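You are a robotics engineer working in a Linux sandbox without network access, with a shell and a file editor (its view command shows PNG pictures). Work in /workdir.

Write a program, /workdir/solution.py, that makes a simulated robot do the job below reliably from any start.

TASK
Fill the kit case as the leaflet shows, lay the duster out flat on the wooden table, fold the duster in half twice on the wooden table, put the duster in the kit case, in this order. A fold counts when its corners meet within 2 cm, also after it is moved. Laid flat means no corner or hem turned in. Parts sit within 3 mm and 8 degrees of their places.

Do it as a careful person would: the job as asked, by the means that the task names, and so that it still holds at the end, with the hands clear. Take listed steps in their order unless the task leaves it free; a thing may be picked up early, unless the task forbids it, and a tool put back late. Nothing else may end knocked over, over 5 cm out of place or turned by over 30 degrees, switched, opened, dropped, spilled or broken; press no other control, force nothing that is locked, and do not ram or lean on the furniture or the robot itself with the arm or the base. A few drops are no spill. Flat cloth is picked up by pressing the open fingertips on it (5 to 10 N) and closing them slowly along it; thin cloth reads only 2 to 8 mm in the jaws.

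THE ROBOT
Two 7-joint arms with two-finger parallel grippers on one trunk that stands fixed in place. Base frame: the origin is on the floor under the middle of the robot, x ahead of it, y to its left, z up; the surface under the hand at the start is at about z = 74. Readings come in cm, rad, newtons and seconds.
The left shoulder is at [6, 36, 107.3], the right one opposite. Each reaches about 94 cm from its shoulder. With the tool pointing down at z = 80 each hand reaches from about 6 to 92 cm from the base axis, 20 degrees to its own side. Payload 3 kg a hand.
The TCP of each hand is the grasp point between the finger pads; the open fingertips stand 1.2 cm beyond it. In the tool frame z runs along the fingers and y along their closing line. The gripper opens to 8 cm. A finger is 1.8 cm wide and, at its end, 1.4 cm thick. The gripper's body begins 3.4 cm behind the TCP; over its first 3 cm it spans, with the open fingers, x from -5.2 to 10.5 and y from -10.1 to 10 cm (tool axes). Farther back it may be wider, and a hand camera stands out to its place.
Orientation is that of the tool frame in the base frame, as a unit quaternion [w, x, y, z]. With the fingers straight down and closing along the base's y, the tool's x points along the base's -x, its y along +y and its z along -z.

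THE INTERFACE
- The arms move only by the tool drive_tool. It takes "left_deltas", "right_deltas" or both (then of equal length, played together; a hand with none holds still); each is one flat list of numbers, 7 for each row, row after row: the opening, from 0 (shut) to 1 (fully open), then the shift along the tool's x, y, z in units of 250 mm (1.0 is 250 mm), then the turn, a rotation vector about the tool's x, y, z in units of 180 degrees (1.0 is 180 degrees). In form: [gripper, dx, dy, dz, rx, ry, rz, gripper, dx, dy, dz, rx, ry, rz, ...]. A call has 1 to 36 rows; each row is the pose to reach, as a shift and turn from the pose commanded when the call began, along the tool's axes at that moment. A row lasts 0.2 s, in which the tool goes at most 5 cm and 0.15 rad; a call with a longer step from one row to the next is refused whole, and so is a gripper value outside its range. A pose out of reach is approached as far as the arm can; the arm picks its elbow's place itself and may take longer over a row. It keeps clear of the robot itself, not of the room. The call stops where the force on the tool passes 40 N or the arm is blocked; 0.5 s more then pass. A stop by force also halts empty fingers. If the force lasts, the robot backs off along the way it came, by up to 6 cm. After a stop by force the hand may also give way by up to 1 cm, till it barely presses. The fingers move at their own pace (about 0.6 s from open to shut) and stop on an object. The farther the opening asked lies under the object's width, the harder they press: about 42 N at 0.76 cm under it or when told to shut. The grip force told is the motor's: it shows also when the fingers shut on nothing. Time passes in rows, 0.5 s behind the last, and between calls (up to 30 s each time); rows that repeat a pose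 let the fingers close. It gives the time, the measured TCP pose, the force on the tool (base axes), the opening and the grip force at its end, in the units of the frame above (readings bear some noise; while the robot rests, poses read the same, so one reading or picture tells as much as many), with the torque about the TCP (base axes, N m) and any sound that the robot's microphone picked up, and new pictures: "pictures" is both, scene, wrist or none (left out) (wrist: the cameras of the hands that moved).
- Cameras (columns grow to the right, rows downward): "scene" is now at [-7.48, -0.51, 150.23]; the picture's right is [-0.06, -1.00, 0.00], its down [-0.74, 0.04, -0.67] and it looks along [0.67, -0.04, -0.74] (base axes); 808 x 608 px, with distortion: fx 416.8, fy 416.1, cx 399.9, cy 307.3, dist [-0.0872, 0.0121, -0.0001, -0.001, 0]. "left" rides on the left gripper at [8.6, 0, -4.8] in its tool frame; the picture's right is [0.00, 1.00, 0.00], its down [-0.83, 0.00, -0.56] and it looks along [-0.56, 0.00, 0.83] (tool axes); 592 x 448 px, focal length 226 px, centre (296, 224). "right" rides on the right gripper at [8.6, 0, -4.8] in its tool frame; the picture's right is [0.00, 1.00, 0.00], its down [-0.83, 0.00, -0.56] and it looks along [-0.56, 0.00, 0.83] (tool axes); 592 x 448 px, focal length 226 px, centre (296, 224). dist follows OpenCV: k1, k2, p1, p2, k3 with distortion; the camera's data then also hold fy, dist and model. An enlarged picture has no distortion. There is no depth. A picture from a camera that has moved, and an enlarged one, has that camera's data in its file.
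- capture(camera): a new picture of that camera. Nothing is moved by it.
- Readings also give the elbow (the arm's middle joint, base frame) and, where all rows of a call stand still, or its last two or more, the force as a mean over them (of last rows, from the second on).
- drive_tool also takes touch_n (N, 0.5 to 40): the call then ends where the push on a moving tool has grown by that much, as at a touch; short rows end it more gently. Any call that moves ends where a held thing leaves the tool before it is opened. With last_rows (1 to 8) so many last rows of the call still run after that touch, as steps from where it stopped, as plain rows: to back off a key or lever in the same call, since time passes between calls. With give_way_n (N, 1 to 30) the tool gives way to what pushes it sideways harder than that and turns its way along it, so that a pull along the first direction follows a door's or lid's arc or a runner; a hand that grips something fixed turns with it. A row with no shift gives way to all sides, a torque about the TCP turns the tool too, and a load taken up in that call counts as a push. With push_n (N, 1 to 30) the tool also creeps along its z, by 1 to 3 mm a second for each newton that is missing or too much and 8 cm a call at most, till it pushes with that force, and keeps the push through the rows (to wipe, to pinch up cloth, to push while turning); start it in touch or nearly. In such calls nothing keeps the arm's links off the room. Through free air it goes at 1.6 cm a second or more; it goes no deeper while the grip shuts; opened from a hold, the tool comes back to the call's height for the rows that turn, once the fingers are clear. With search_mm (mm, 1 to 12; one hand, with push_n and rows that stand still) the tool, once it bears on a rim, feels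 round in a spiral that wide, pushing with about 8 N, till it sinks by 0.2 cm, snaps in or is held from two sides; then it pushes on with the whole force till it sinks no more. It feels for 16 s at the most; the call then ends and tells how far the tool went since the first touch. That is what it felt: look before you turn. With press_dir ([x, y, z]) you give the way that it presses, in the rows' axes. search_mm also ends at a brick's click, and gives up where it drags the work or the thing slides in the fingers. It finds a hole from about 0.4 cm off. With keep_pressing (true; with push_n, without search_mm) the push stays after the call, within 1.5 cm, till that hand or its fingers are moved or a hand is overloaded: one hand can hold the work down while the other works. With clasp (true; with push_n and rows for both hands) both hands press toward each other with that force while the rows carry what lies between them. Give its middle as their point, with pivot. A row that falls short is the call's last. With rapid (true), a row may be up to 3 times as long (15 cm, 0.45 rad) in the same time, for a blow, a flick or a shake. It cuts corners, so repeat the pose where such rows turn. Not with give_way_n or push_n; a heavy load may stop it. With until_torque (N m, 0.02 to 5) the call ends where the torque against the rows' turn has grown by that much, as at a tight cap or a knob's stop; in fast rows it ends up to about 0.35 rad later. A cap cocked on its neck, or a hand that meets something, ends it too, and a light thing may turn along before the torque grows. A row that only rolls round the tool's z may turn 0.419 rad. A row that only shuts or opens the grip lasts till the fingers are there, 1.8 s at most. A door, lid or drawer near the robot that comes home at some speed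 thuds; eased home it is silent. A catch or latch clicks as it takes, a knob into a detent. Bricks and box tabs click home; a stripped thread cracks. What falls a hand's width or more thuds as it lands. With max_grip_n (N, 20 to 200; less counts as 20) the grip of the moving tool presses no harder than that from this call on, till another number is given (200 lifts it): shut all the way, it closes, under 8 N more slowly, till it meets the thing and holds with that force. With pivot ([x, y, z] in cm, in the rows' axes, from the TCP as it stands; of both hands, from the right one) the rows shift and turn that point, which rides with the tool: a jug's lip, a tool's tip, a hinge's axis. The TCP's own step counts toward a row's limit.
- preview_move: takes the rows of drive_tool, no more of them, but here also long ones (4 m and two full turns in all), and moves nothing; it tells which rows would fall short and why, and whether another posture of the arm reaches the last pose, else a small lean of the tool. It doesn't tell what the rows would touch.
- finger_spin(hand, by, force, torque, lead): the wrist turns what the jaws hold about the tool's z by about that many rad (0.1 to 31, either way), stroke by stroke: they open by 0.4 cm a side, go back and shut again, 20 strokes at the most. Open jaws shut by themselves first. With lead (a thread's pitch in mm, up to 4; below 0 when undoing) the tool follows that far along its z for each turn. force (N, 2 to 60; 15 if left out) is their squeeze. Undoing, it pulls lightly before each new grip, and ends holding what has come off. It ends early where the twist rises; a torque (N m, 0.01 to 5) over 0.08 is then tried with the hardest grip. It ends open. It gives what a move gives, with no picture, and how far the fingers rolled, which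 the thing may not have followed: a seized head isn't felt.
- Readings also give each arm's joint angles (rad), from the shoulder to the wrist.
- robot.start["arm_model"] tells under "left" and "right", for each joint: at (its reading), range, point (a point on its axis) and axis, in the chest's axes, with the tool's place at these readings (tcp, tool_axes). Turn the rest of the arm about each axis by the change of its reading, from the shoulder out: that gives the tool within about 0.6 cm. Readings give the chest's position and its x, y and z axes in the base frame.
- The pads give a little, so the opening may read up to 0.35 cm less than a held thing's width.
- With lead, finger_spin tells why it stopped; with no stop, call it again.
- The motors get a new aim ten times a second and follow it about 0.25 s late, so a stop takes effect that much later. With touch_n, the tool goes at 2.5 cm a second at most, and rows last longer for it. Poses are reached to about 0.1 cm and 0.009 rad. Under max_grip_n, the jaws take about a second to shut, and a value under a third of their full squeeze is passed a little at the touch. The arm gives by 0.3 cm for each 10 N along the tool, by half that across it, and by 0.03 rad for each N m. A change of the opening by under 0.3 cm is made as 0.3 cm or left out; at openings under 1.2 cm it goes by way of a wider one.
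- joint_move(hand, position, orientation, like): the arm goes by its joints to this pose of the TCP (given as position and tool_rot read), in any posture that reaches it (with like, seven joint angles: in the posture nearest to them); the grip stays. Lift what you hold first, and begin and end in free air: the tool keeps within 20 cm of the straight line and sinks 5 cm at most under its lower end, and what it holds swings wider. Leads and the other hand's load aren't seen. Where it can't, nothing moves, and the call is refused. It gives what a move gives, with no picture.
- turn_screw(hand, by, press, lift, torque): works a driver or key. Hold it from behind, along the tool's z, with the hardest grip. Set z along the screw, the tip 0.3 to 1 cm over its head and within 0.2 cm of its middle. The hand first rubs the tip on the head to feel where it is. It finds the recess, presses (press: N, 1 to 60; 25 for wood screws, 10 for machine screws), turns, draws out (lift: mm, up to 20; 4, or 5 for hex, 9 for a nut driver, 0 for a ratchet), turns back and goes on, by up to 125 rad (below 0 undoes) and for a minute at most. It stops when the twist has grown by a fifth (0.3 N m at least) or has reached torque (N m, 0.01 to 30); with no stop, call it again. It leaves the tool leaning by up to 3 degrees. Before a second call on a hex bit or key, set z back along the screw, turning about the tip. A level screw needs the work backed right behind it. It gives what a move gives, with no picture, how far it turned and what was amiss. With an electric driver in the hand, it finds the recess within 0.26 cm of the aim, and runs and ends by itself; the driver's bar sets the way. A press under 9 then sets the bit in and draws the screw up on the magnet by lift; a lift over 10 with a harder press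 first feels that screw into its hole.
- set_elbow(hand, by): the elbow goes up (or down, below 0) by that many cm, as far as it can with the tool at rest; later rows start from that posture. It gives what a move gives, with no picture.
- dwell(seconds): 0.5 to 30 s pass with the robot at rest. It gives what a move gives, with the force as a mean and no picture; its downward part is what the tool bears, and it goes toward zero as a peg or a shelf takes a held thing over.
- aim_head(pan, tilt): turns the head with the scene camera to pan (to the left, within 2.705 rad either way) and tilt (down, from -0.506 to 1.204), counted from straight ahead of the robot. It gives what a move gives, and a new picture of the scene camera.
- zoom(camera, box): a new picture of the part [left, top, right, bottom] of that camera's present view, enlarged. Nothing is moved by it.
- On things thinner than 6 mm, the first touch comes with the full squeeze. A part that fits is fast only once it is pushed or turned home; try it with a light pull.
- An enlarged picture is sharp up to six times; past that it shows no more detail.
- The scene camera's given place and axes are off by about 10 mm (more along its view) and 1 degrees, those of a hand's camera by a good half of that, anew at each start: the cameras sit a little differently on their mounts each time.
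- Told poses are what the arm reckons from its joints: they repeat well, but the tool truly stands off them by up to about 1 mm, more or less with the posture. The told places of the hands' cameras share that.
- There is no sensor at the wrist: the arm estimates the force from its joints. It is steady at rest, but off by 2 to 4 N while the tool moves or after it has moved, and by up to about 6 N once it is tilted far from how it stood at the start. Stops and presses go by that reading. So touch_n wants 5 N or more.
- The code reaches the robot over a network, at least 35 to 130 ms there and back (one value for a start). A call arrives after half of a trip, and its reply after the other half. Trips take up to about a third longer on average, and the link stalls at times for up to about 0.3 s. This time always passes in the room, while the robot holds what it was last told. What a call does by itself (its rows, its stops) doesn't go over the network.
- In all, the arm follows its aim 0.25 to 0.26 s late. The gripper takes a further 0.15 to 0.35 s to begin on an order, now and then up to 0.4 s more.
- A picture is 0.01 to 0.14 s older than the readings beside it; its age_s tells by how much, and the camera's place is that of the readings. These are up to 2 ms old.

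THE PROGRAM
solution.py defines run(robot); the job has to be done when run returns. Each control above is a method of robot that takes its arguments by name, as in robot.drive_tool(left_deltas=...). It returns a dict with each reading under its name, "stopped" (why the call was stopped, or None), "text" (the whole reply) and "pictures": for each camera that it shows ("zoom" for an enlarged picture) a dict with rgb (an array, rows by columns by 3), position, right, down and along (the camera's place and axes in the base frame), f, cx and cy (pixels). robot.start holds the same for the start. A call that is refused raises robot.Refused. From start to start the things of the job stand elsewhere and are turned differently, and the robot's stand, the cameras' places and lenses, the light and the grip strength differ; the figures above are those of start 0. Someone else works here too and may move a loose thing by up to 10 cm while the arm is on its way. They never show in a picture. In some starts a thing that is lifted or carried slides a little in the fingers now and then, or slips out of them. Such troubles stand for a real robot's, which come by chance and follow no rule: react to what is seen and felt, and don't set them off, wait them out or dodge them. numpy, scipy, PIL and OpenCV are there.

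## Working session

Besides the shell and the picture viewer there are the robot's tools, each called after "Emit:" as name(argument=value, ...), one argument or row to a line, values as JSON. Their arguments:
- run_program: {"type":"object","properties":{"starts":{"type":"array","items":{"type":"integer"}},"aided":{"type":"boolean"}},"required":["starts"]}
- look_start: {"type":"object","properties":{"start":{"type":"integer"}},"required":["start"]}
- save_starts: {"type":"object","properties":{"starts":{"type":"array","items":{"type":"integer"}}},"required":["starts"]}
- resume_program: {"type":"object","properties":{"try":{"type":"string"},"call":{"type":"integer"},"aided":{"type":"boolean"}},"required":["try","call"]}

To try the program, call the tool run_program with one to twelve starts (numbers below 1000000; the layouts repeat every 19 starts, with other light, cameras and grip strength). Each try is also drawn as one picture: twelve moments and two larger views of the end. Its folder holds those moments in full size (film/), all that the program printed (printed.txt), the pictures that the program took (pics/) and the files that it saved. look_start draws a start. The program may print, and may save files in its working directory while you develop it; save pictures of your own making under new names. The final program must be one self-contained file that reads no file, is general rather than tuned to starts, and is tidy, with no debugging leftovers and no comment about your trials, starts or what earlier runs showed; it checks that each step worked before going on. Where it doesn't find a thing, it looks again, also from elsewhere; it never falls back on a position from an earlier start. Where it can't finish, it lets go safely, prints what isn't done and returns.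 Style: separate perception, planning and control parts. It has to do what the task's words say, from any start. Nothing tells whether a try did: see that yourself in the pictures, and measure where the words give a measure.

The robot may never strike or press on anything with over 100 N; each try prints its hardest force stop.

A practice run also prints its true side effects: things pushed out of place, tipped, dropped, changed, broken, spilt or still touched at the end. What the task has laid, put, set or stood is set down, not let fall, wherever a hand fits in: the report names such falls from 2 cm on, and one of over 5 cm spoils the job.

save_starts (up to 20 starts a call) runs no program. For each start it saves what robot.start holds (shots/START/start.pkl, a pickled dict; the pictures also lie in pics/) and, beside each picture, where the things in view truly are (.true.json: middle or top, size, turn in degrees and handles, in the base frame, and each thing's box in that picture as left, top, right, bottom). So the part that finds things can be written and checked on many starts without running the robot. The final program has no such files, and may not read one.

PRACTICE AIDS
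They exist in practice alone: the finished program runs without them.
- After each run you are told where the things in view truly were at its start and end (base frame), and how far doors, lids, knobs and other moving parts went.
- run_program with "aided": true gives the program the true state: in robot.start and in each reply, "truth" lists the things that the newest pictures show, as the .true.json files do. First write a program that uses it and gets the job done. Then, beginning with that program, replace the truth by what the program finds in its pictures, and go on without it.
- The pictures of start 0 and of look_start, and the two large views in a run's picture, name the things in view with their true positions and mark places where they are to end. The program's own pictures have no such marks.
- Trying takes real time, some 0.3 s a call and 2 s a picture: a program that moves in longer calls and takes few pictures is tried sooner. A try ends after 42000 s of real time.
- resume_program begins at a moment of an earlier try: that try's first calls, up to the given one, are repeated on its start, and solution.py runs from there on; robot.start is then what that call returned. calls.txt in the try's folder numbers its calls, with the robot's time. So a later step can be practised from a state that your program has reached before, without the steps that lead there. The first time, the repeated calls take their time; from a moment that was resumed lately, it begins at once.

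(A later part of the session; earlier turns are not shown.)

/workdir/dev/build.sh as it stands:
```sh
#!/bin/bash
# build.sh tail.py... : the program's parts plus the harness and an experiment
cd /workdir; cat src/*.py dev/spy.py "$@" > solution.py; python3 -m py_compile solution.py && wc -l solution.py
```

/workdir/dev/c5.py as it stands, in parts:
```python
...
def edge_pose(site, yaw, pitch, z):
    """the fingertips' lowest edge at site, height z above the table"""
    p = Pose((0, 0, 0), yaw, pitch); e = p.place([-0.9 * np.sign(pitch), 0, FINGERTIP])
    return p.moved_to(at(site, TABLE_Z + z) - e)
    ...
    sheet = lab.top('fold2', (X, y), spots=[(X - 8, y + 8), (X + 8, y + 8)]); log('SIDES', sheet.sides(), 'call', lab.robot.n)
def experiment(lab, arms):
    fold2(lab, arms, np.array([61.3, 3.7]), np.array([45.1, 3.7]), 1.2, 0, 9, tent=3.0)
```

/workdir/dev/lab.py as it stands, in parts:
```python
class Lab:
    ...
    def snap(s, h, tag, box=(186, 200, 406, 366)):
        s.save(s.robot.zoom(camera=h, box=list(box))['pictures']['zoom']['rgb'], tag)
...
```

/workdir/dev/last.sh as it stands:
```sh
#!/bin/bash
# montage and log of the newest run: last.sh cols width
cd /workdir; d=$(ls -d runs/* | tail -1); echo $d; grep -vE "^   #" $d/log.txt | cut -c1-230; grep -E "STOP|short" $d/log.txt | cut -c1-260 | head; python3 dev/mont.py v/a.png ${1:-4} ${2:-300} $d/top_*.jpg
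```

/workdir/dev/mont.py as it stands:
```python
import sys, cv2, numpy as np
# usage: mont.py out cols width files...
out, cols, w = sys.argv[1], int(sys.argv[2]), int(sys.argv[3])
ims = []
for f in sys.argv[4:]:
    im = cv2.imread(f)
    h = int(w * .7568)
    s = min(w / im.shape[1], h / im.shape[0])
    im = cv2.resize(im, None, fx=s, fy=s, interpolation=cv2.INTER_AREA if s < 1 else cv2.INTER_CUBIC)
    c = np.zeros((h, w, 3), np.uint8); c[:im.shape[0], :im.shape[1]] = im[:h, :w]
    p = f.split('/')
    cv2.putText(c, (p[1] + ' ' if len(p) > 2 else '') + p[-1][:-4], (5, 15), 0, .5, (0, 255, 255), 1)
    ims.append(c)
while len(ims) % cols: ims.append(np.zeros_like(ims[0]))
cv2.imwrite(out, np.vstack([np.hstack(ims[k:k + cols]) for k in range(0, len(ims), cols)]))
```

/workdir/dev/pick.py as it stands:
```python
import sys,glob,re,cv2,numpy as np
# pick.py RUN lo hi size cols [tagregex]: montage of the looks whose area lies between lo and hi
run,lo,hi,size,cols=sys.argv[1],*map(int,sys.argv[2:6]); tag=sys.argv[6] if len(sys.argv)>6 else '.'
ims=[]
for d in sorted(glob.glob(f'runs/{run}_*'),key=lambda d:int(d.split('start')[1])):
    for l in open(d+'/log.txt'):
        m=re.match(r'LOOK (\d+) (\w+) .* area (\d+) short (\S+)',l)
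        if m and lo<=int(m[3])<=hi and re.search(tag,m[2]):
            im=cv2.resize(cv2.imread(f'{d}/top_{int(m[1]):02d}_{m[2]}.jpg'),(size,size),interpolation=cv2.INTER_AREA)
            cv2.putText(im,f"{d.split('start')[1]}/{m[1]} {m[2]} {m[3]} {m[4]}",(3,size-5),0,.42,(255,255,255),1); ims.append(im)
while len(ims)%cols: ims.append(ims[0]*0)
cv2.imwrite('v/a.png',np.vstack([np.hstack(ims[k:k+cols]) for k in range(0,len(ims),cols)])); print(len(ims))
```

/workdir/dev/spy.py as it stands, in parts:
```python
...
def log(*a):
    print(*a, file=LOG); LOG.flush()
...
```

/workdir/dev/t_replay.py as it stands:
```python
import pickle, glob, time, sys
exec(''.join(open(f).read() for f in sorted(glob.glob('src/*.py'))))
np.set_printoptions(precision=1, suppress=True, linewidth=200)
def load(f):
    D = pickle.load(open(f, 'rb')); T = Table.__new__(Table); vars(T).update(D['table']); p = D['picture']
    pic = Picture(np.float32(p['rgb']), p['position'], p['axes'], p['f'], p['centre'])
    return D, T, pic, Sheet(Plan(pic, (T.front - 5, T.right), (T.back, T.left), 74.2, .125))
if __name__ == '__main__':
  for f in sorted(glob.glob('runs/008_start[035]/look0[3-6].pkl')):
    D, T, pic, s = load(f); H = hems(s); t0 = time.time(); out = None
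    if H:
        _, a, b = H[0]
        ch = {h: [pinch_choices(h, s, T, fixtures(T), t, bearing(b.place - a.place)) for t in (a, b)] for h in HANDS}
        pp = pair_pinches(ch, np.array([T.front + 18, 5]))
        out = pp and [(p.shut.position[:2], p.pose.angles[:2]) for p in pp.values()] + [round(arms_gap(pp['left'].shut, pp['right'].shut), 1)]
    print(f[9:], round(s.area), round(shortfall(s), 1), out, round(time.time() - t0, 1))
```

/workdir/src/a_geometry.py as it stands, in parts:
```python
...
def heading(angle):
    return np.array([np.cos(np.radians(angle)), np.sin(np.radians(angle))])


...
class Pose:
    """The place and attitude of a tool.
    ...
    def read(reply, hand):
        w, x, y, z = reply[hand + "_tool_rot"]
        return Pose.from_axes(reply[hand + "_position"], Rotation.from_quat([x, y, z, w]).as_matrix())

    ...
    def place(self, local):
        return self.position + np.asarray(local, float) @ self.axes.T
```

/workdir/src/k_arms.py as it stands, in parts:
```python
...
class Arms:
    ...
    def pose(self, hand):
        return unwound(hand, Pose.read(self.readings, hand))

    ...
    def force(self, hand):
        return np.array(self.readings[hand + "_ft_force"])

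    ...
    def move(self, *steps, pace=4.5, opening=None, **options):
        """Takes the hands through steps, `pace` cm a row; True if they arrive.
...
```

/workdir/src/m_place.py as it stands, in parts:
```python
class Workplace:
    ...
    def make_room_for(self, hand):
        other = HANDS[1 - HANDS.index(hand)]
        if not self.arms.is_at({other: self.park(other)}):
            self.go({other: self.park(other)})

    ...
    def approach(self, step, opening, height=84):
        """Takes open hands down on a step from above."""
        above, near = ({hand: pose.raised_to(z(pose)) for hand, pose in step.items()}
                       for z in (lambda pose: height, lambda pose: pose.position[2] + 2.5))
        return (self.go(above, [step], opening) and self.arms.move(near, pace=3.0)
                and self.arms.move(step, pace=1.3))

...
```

View /workdir/v/a.png

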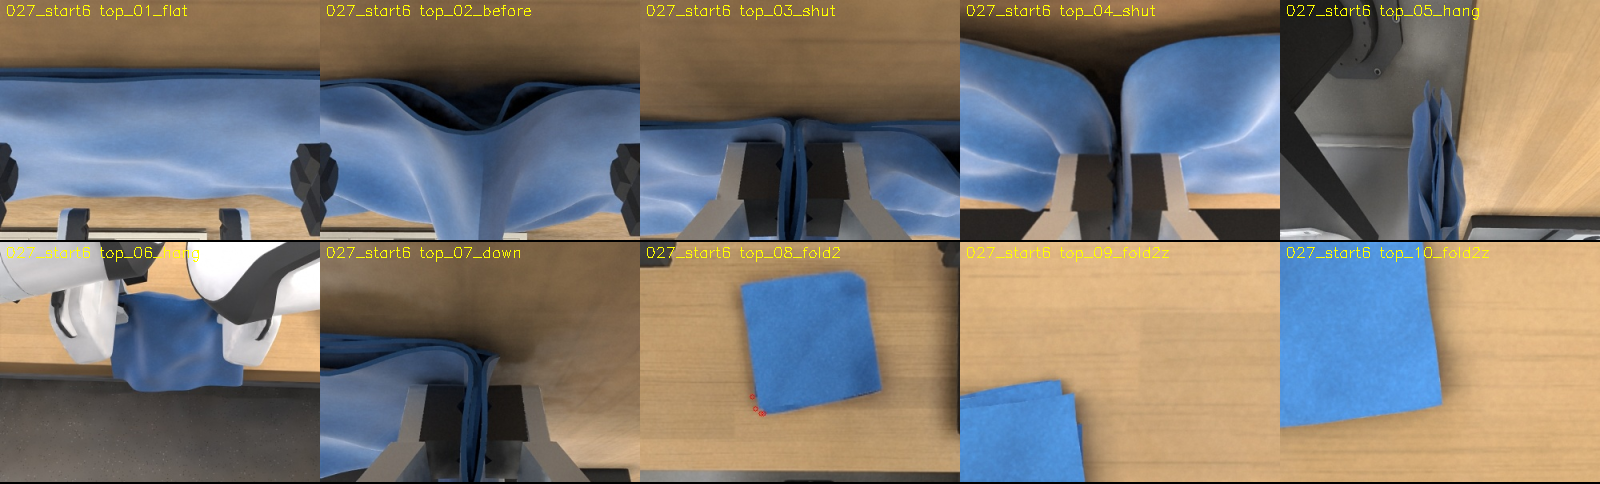

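```bash
cd /workdir
cat > dev/t_off.py <<'E'
exec(open('dev/t_replay.py').read().split("if __name__")[0])
for d in sorted(glob.glob('runs/019_start*')):
    fs = sorted(glob.glob(d + '/look*.pkl'))
    for a, b in zip(fs, fs[1:]):
        A, B = (pickle.load(open(f, 'rb')) for f in (a, b))
        if A['tag'] != 'fold' and B['tag'] == 'fold':
            c0, c1 = np.array(A['truth']['own_corners']), np.array(B['truth']['own_corners'])
            o = np.argsort(c0[:, 0]); near, far = o[:2], o[2:]
            near, far = near[np.argsort(c0[near, 1])], far[np.argsort(c0[far, 1])]
            out, side = heading(-40), heading(50)
            print(d[9:], 'bottom-top out', (c1[near, :2] - c1[far, :2]) @ out, 'side', (c1[near, :2] - c1[far, :2]) @ side, 'z', c1[near, 2], c1[far, 2], 'flat', c0[near, 0] , c0[far, 0])
E
python3 dev/t_off.py; python3 dev/pick.py 019 480 600 300 4 fold
```

```text
start0 bottom-top out [-3.9 -0. ] side [2.  1.4] z [75.1 74.6] [75.6 75.7] flat [38.2 40.3] [71.5 72.5]
start15 bottom-top out [ 1.2 -0.5] side [0.7 1. ] z [74.1 74.1] [74.4 74.2] flat [27.6 31.8] [60.6 64. ]
start17 bottom-top out [-1.8  2.7] side [-2.8 -2.8] z [74.1 74.1] [74.1 74.1] flat [28.1 28.2] [60.7 60.8]
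start18 bottom-top out [-0.1  3.3] side [1.1 0.3] z [74.1 74.8] [74.6 75. ] flat [40.5 42.5] [72.9 75.5]
start3 bottom-top out [-0.5 -0.3] side [-0.4  0.1] z [74.4 74.3] [74.4 74.4] flat [44.3 42.4] [77.4 75.2]
start5 bottom-top out [-2.4 -0.1] side [2.3 0.2] z [74.1 74.6] [74.8 75.9] flat [35.5 35. ] [67.4 67.8]
start6 bottom-top out [-0.2  1.5] side [-0.7 -2.9] z [74.1 76.9] [75.6 75.7] flat [43.1 42.9] [76.2 74.9]
8
```

View /workdir/v/a.png

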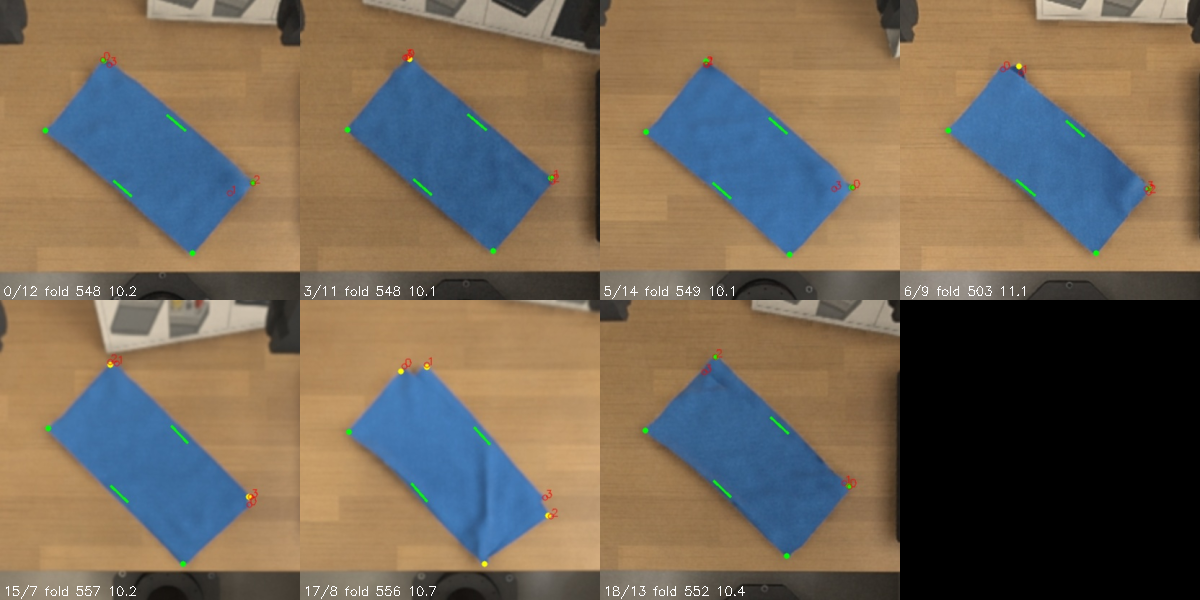

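```bash
cd /workdir
python3 - <<'E'
s=open('dev/c5.py').read()
s=s[:s.index('def experiment')]
s+='''def experiment(lab, arms):
    o, X = 5.0, 45.1
    lab.place.make_room_for('right')
    for y, h, pitch, stroke in ((-7, -0.1, -20, 1.0), (3.7, 0.25, -20, 1.2), (14.5, -0.1, -6, 1.0)):
        E = lambda x, z: {'right': edge_pose((X + x, y), 0, pitch, z)}
        lab.place.approach(E(-1.0, 0.5), o, 80)
        arms.move(E(-1.0, h), pace=0.6); lab.snap('right', 'start'); arms.move(E(stroke, h), pace=0.4); log('F', arms.force('right'), arms.pose('right').position); lab.snap('right', 'end')
        arms.move(E(stroke, 1.5), pace=0.8); arms.move({'right': Pose((X + 4, y, 80), 0, 10)}); lab.snap('right', 'top', (176, 60, 416, 240))
'''
open('dev/c6.py','w').write(s)
E
dev/build.sh dev/lab.py dev/c6.py; rm v/a.png
```

```text
1606 solution.py
```

Emit:
resume_program(
  try="022_start6",
  call=176,
  aided=true,
)

```text
start 6: the program ran to its end; ended at 333 s after 35 calls; force stops 2, the hardest at 47 N; side effects: none; picture: runs/028_start6/film.png
truly, at the start (base frame, cm): contact fluid bottle middle [81.4, -53.9, 78.3], turned -150.0 degrees; swab tube middle [53.0, -52.8, 78.3], turned 63.0 degrees; polish tin middle [65.0, -51.5, 76.8], turned -90.0 degrees; dust brush middle [59.9, -44.9, 77.8], turned -106.0 degrees; cleaning cartridge middle [81.2, -42.0, 77.3], turned 61.0 degrees; duster middle [69.0, 32.7, 76.3], its own corners [[65.5, 28.8, 74.4], [56.9, 30.0, 74.6], [72.0, 30.8, 79.5], [80.8, 29.2, 74.1]], 22% lying open; wooden table top [75.0, -1.5, 74.0], turned 90.0 degrees; kit case top [55.7, -29.0, 74.4], turned 90.0 degrees; kit case middle [60.0, -29.0, 76.0], turned -90.0 degrees; leaflet middle [92.5, -11.2,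 87.3], turned -92.0 degrees
truly, at the end (base frame, cm): swab tube middle [53.0, -52.8, 78.3], turned 63.0 degrees; polish tin middle [65.0, -51.5, 76.8], turned -90.0 degrees; dust brush middle [59.9, -44.9, 77.8], turned -106.0 degrees; cleaning cartridge middle [81.2, -42.0, 77.3], turned 61.0 degrees; duster middle [54.3, 3.8, 74.2], its own corners [[47.6, 20.4, 74.1], [47.1, 20.6, 74.1], [45.5, -12.5, 74.2], [46.0, -12.7, 74.1]], 50% lying open; wooden table top [75.0, -1.5, 74.0], turned 90.0 degrees; kit case top [55.7, -29.0, 74.4], turned 90.0 degrees
```

```bash
cd /workdir && dev/last.sh 3 480
```

```text
runs/028_start6
F [-1.   0.5  1.6] [45.18 -7.08 75.45]
F [-1.8  1.1  0.1] [46.76  3.68 75.7 ]
F [-1.8  0.5  6.9] [46.78 14.57 75.35]
   #7 t=312.3 r1  r [44.4  -7.06 75.45] a=[  0 -20   0] F=[0 2 4] w=4.99 e=-12 STOP in row 1 (right hand): the force on the tool passed its limit at 47 N (the readings are from after the
   #9 t=313.7 r6  r [45.18 -7.08 75.45] a=[  0 -20   0] F=[-1  0  2] w=4.99 e=-12 STOP in row 4 (right hand): the force on the tool passed its limit at 40 N (the readings are from after the
```

View /workdir/v/a.png

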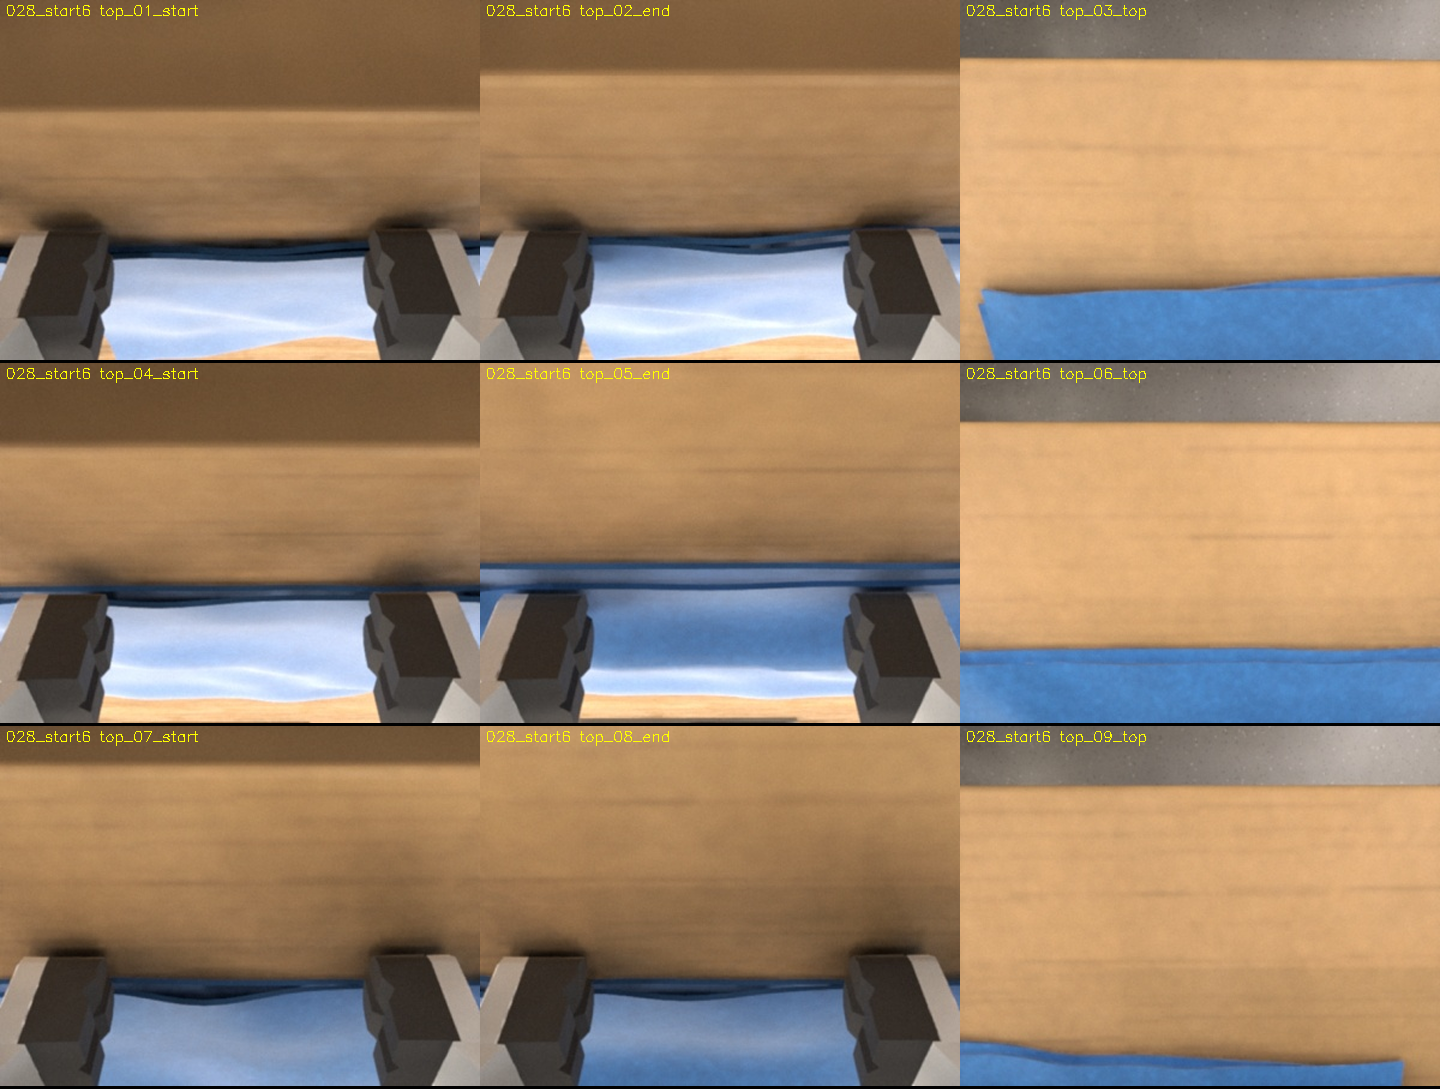

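```bash
cd /workdir && ls && wc -l src/*.py dev/*.py
```

```text
__pycache__
dev
old
pics
runs
shots
solution.py
src
start0
v
   110 src/a_geometry.py
   109 src/b_pictures.py
   132 src/c_case.py
    69 src/d_table.py
   143 src/e_sheet.py
   173 src/g_room.py
   293 src/h_plan_duster.py
   146 src/k_arms.py
   100 src/m_place.py
   201 src/p_duster.py
    60 dev/base.py
    18 dev/brief.py
    27 dev/c1.py
    18 dev/c2.py
    30 dev/c3.py
    30 dev/c4.py
    32 dev/c5.py
    38 dev/c6.py
    24 dev/cam.py
     9 dev/crop.py
    23 dev/d1.py
    17 dev/e1.py
    25 dev/e2.py
    19 dev/e3.py
    26 dev/e4.py
    19 dev/e5.py
    33 dev/e6.py
    75 dev/f1.py
    54 dev/f2.py
    73 dev/f3.py
    22 dev/g1.py
    38 dev/lab.py
    15 dev/mont.py
    12 dev/pick.py
    42 dev/r.py
    11 dev/r1.py
    13 dev/r2.py
    16 dev/r3.py
    12 dev/r4.py
    12 dev/r5.py
    15 dev/r6.py
    20 dev/r7.py
     5 dev/resume.py
    54 dev/spy.py
     9 dev/t_bias.py
    30 dev/t_cal.py
    25 dev/t_corner.py
    13 dev/t_fold1.py
    14 dev/t_fold2.py
    59 dev/t_layout.py
    11 dev/t_off.py
    11 dev/t_pairs.py
    15 dev/t_plan.py
    16 dev/t_replay.py
    14 dev/t_sheet.py
    15 dev/t_table.py
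     9 dev/t_table0.py
    15 dev/t_why.py
    18 dev/tops.py
    32 dev/work.py
   158 dev/x_cloth.py
  2877 total
```

```bash
cd /workdir && cat src/a_geometry.py src/b_pictures.py src/k_arms.py
```

```text
"""Fill the cleaning kit, lay the duster flat, fold it twice and put it in the case.

Lengths are in cm, angles in degrees, and places in the robot's base frame.
The file has four parts: geometry, perception, planning and control.
"""
import contextlib
import copy
import itertools

import cv2
import numpy as np
from scipy import ndimage, optimize, spatial
from scipy.spatial.transform import Rotation

# =====================================================================================
# Geometry
# =====================================================================================

TABLE_Z = 74.0
FINGERTIP = 1.2                      # the fingertips' reach beyond the TCP
HANDS = ("left", "right")
SIDE = {"left": 1.0, "right": -1.0}
UP = np.array([0.0, 0.0, 1.0])


def unit(v):
    v = np.asarray(v, float)
    return v / max(np.linalg.norm(v), 1e-9)


def dist(a, b):
    return float(np.linalg.norm(np.asarray(a, float) - np.asarray(b, float)))


def at(point, z):
    """The point with the same x and y at height z."""
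    return np.array([point[0], point[1], z], float)


def bearing(v):
    return float(np.degrees(np.arctan2(v[1], v[0])))


def heading(angle):
    return np.array([np.cos(np.radians(angle)), np.sin(np.radians(angle))])


def perp(v):
    return np.array([-v[1], v[0]], float)


def wrap(angle, period=360.0):
    return (angle + period / 2) % period - period / 2


def about(axis, angle):
    return Rotation.from_rotvec(unit(axis) * np.radians(angle)).as_matrix()


def turn_between(a, b):
    return Rotation.from_matrix(a.T @ b).as_rotvec()


def continued(before, turn):
    """The rotation vector `turn`, told the long way round if that goes on from `before`."""
    return min(turn, turn - 2 * np.pi * unit(turn), key=lambda other: dist(other, before))


class Pose:
    """The place and attitude of a tool.

    With no pitch and roll the fingers point down and the hand's camera looks toward the
    bearing `yaw`; the fingers close across that bearing. A positive pitch leans the hand
    away from its camera's side, and roll leans it along its closing line.
    """
    DOWN = np.diag([-1.0, 1.0, -1.0])

    def __init__(self, position, yaw=0.0, pitch=0.0, roll=0.0):
        self.position = np.array(position, float)
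        self.angles = np.array([yaw, pitch, roll], float)
        self.yaw = float(yaw)
        self.axes = Rotation.from_euler("ZYX", self.angles, degrees=True).as_matrix() @ self.DOWN

    @staticmethod
    def from_axes(position, axes):
        return Pose(position, *Rotation.from_matrix(axes @ Pose.DOWN).as_euler("ZYX", degrees=True))

    @staticmethod
    def read(reply, hand):
        w, x, y, z = reply[hand + "_tool_rot"]
        return Pose.from_axes(reply[hand + "_position"], Rotation.from_quat([x, y, z, w]).as_matrix())

    def moved_to(self, position):
        return Pose(position, *self.angles)

    def shifted(self, shift):
        return self.moved_to(self.position + shift)

    def raised_to(self, z):
        return self.moved_to(at(self.position, z))

    def turned(self, axis, angle):
        return Pose.from_axes(self.position, about(axis, angle) @ self.axes)

    def toward(self, other, share):
        return Pose(self.position + (other.position - self.position) * share,
                    *(self.angles + (other.angles - self.angles) * share))

    def place(self, local):
        return self.position + np.asarray(local, float) @ self.axes.T


# =====================================================================================
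# Perception
# =====================================================================================

class Picture:
    """A picture free of distortion, with the place and axes of its camera."""

    def __init__(self, rgb, position, axes, f, centre):
        self.rgb, self.position, self.axes, self.f, self.centre = rgb, position, axes, f, centre

    @staticmethod
    def read(data):
        axes = Rotation.from_matrix([data["right"], data["down"], data["along"]]).as_matrix()
        return Picture(np.ascontiguousarray(data["rgb"], np.float32),
                       np.array(data["position"], float), axes, data["f"],
                       np.array([data["cx"], data["cy"]]))

    def remounted(self, mount):
        """The same picture from a camera shifted (cm) and turned (rad) along its own axes."""
        return Picture(self.rgb, self.position + mount[:3] @ self.axes,
                       Rotation.from_rotvec(mount[3:6]).as_matrix() @ self.axes,
                       self.f, self.centre)

    def tinted(self, gains):
        return Picture(self.rgb * np.float32(gains), self.position, self.axes, self.f, self.centre)

    @property
    def size(self):
        return np.array(self.rgb.shape[1::-1])

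    def project(self, points):
        seen = (np.asarray(points, float) - self.position) @ self.axes.T
        return self.f * seen[..., :2] / np.maximum(seen[..., 2:], 1e-2) + self.centre

    def rays(self, pixels):
        flat = (np.asarray(pixels, float) - self.centre) / self.f
        return np.concatenate([flat, np.ones_like(flat[..., :1])], -1) @ self.axes

    def on_level(self, pixels, z):
        rays = self.rays(pixels)
        return self.position + rays * (z - self.position[2]) / np.minimum(rays[..., 2:], -1e-6)

    def shows(self, pixels, margin=1.0):
        return np.all((pixels > margin) & (pixels < self.size - margin), axis=-1)

    def sample(self, pixels, image=None):
        where = np.float32(pixels - 0.5)
        return cv2.remap(self.rgb if image is None else image, where[..., 0], where[..., 1],
                         cv2.INTER_LINEAR)

    def box_round(self, points, margin=6):
        pixels = self.project(points)
        low = np.clip(pixels.min(0) - margin, 0, self.size - 16)
        high = np.clip(pixels.max(0) + margin, low + 16, self.size)
        return [int(v) for v in (*low, *high)]


class Plan:
    """A level plane as seen from straight above: rows run along x, columns along y."""

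    def __init__(self, picture, low, high, z, cell):
        self.low, self.cell = np.array(low, float), cell
        x, y = np.meshgrid(np.arange(low[0], high[0], cell), np.arange(low[1], high[1], cell),
                           indexing="ij")
        self.places = np.stack([x, y], -1)
        pixels = picture.project(np.stack([x, y, np.full_like(x, z)], -1))
        self.seen = picture.shows(pixels)
        self.rgb = picture.sample(pixels)


def trace_edges(picture, image, points, normals, reach, signed=True):
    """Finds a model's edges in `image`, within `reach` cm along their normals.

    With `signed`, only steps that rise along the normal count. Returns for each point the
    pixel of the edge, the direction across it, the pixels per cm and the step's strength.
    """
    start = picture.project(points)
    along = (picture.project(points + normals * 0.01) - start) / 0.01
    scale = np.linalg.norm(along, axis=1)
    offsets = np.linspace(-reach, reach, 41)
    pixels = start[:, None] + along[:, None] * offsets[None, :, None]
    profile = picture.sample(pixels, image).reshape(len(points), len(offsets), -1)
    blur = np.clip(0.7 / (np.median(scale) * (offsets[1] - offsets[0])), 0.7, 6)
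    slope = ndimage.gaussian_filter1d(profile, blur, axis=1, order=1, mode="nearest") * blur
    slope = np.maximum(slope[..., 0], 0) if signed else np.linalg.norm(slope, axis=2)
    best = np.argmax(slope * (1 - 0.4 * (offsets / reach) ** 2), axis=1).clip(1, len(offsets) - 2)
    before, peak, after = (slope[np.arange(len(points)), best + k] for k in (-1, 0, 1))
    between = np.clip(0.5 * (after - before) / np.maximum(2 * peak - before - after, 1e-6), -1, 1)
    found = offsets[best] + between * (offsets[1] - offsets[0])
    strength = peak * picture.shows(pixels).all(1) * (np.abs(found) < 0.9 * reach)
    return start + along * found[:, None], along / scale[:, None], scale, strength


def brightness(rgb):
    return rgb.mean(-1)


def blueness(rgb):
    return (rgb[..., 2] - rgb[..., 0]) / (rgb[..., 2] + rgb[..., 0] + 20)


def largest_patch(mask, weight=None):
    labels, count = ndimage.label(mask)
    if count == 0:
        return mask
    sizes = ndimage.sum(mask if weight is None else weight, labels, np.arange(1, count + 1))
    return labels == 1 + np.argmax(sizes)


# =====================================================================================
# Control
# =====================================================================================

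class Unfinished(Exception):
    """A part of the job can't be done."""


class Arms:
    """Moves the hands through steps in the base frame and keeps the latest readings."""
    ROWS, ROW_TURN = 36, 7.2

    def __init__(self, robot):
        self.robot = robot
        self.readings = dict(robot.start)
        self.opening = {hand: self.width(hand) for hand in HANDS}
        self.obstacles = []
        self.stopped = None

    def pose(self, hand):
        return unwound(hand, Pose.read(self.readings, hand))

    def poses(self, hands=HANDS):
        return {hand: self.pose(hand) for hand in hands}

    def width(self, hand):
        return self.readings[hand + "_gripper_width"]

    def force(self, hand):
        return np.array(self.readings[hand + "_ft_force"])

    def is_at(self, step):
        return all(dist(self.pose(hand).position, pose.position) < 1.2
                   and np.linalg.norm(turn_between(self.pose(hand).axes, pose.axes)) < 0.06
                   for hand, pose in step.items())

    def deltas(self, rows, openings):
        """The robot's form of steps, each with an opening for every hand."""
        deltas = {}
        for hand, now in self.poses(rows[0]).items():
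            turn, deltas[hand + "_deltas"] = np.zeros(3), []
            for row, opening in zip(rows, openings):
                turn = continued(turn, turn_between(now.axes, row[hand].axes))
                deltas[hand + "_deltas"] += map(float, (
                    np.clip(opening[hand] / FULL_OPENING, 0, 1),
                    *(row[hand].position - now.position) @ now.axes / 25, *turn / np.pi))
        return deltas

    def send(self, rows, openings, **options):
        """Drives through short steps in one call; True unless it is stopped."""
        self.readings.update(self.robot.drive_tool(pictures="none", **self.deltas(rows, openings), **options))
        self.opening.update(openings[-1])
        self.stopped = self.readings["stopped"]
        return not self.stopped

    def move(self, *steps, pace=4.5, opening=None, **options):
        """Takes the hands through steps, `pace` cm a row; True if they arrive.

        The jaws go to `opening`, which may be a dict with a value for each hand.
        """
        hands = [hand for hand in HANDS if any(hand in step for step in steps)]
        for hand in hands:
            self.lift_elbow(hand)
        grip = {hand: self.opening[hand] if opening is None else opening for hand in hands}
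        if isinstance(opening, dict):
            grip = {hand: opening[hand] for hand in hands}
        rows = interpolated(self.poses(hands), steps, pace, self.ROW_TURN)
        batches = (rows[first:first + self.ROWS] for first in range(0, len(rows), self.ROWS))
        return all(self.send(batch, [grip] * len(batch), **options) and self.is_at(batch[-1])
                   for batch in batches)

    def can_follow(self, steps):
        """Whether the way through these steps is clear of the room, and the robot can take it."""
        samples = interpolated(self.poses(), steps, 6.0, 20.0)[1:]
        moving = {hand for step in steps for hand in step}
        if any(arms_gap(step) < 0.5 or min(clearance(self.obstacles, step[hand], 0.0) for hand in moving) < 0.3
               for step in samples):
            return False
        rows = interpolated(self.poses(), steps, 40.0, 70.0)[:self.ROWS]
        try:
            reply = self.robot.preview_move(**self.deltas(rows, [self.opening] * len(rows)))
        except self.robot.Refused:
            return False
        return "fall short" not in reply["text"]

    def travel(self, goal, onward=(), opening=None):
        """Takes hands through free air to a step, one first if need be, provided they can go onward."""
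        routes = [[goal]] + [[{hand: goal[hand]}, goal] for hand in goal if len(goal) > 1]
        route = next((route for route in routes if self.can_follow([*route, *onward])), None)
        return route is not None and self.move(*route, opening=opening)

    def lift_elbow(self, hand):
        """Brings an elbow back up that has wandered aside, so that it stays clear of the room."""
        pose = self.pose(hand)
        aside = perp(unit((pose.place([0, 0, -20.7]) - SHOULDER[hand])[:2]))
        if pose.position[2] > 81 and abs((self.readings[hand + "_elbow"] - SHOULDER[hand])[:2] @ aside) > 9:
            with contextlib.suppress(self.robot.Refused):
                self.readings.update(self.robot.set_elbow(hand=hand, by=20))

    def untangle(self, hand, pose):
        """Takes an arm by its joints to a pose, with the elbow up and the wrist unwound."""
        azimuth = np.radians(bearing(pose.position - SHOULDER[hand])) * -SIDE[hand]
        roll = azimuth + np.radians(unwound(hand, pose).yaw) * SIDE[hand]
        x, y, z, w = Rotation.from_matrix(pose.axes).as_quat()
        with contextlib.suppress(self.robot.Refused):
            self.readings.update(self.robot.joint_move(
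                hand=hand, position=pose.position.tolist(), orientation=[w, x, y, z],
                like=[azimuth, -0.5, 0.0, 2.5, 0.0, 1.1, roll]))

    def jaws(self, hands, opening, rows=1, **options):
        """Opens or shuts the fingers, evenly over so many rows."""
        return self.send([self.poses(hands)] * rows,
                         [{hand: self.opening[hand] + (opening - self.opening[hand]) * (k + 1) / rows
                           for hand in hands} for k in range(rows)], **options)

    def shift(self, hands, shift, **options):
        return self.move({hand: self.pose(hand).shifted(shift) for hand in hands}, **options)

    def rise(self, hands, z, **options):
        """Lifts those hands straight up that are lower than z."""
        low = {hand: leaned_into_reach(hand, pose.raised_to(z)) for hand, pose in self.poses(hands).items()
               if pose.position[2] < z - 0.5}
        return not low or self.move(low, **options)


class Eyes:
    """Takes pictures with the hands' cameras, corrected for their mounts and colour casts."""

    def __init__(self, robot):
        self.robot = robot
        self.mount = {hand: np.zeros(6) for hand in HANDS}
        self.gains = {}

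    def corrected(self, hand, data):
        picture = Picture.read(data).remounted(self.mount[hand])
        return picture.tinted(self.gains.setdefault(hand, wood_gains(picture)))

    def look(self, hand):
        return self.corrected(hand, self.robot.capture(camera=hand)["pictures"][hand])

    def enlarge(self, hand, picture, points, margin):
        """An enlarged picture of the points and their surroundings, which the present `picture` shows."""
        around = np.vstack([points + at(heading(angle) * margin * 1.4, 0) for angle in range(45, 360, 90)])
        return self.corrected(hand, self.robot.zoom(camera=hand, box=picture.box_round(around))["pictures"]["zoom"])
```

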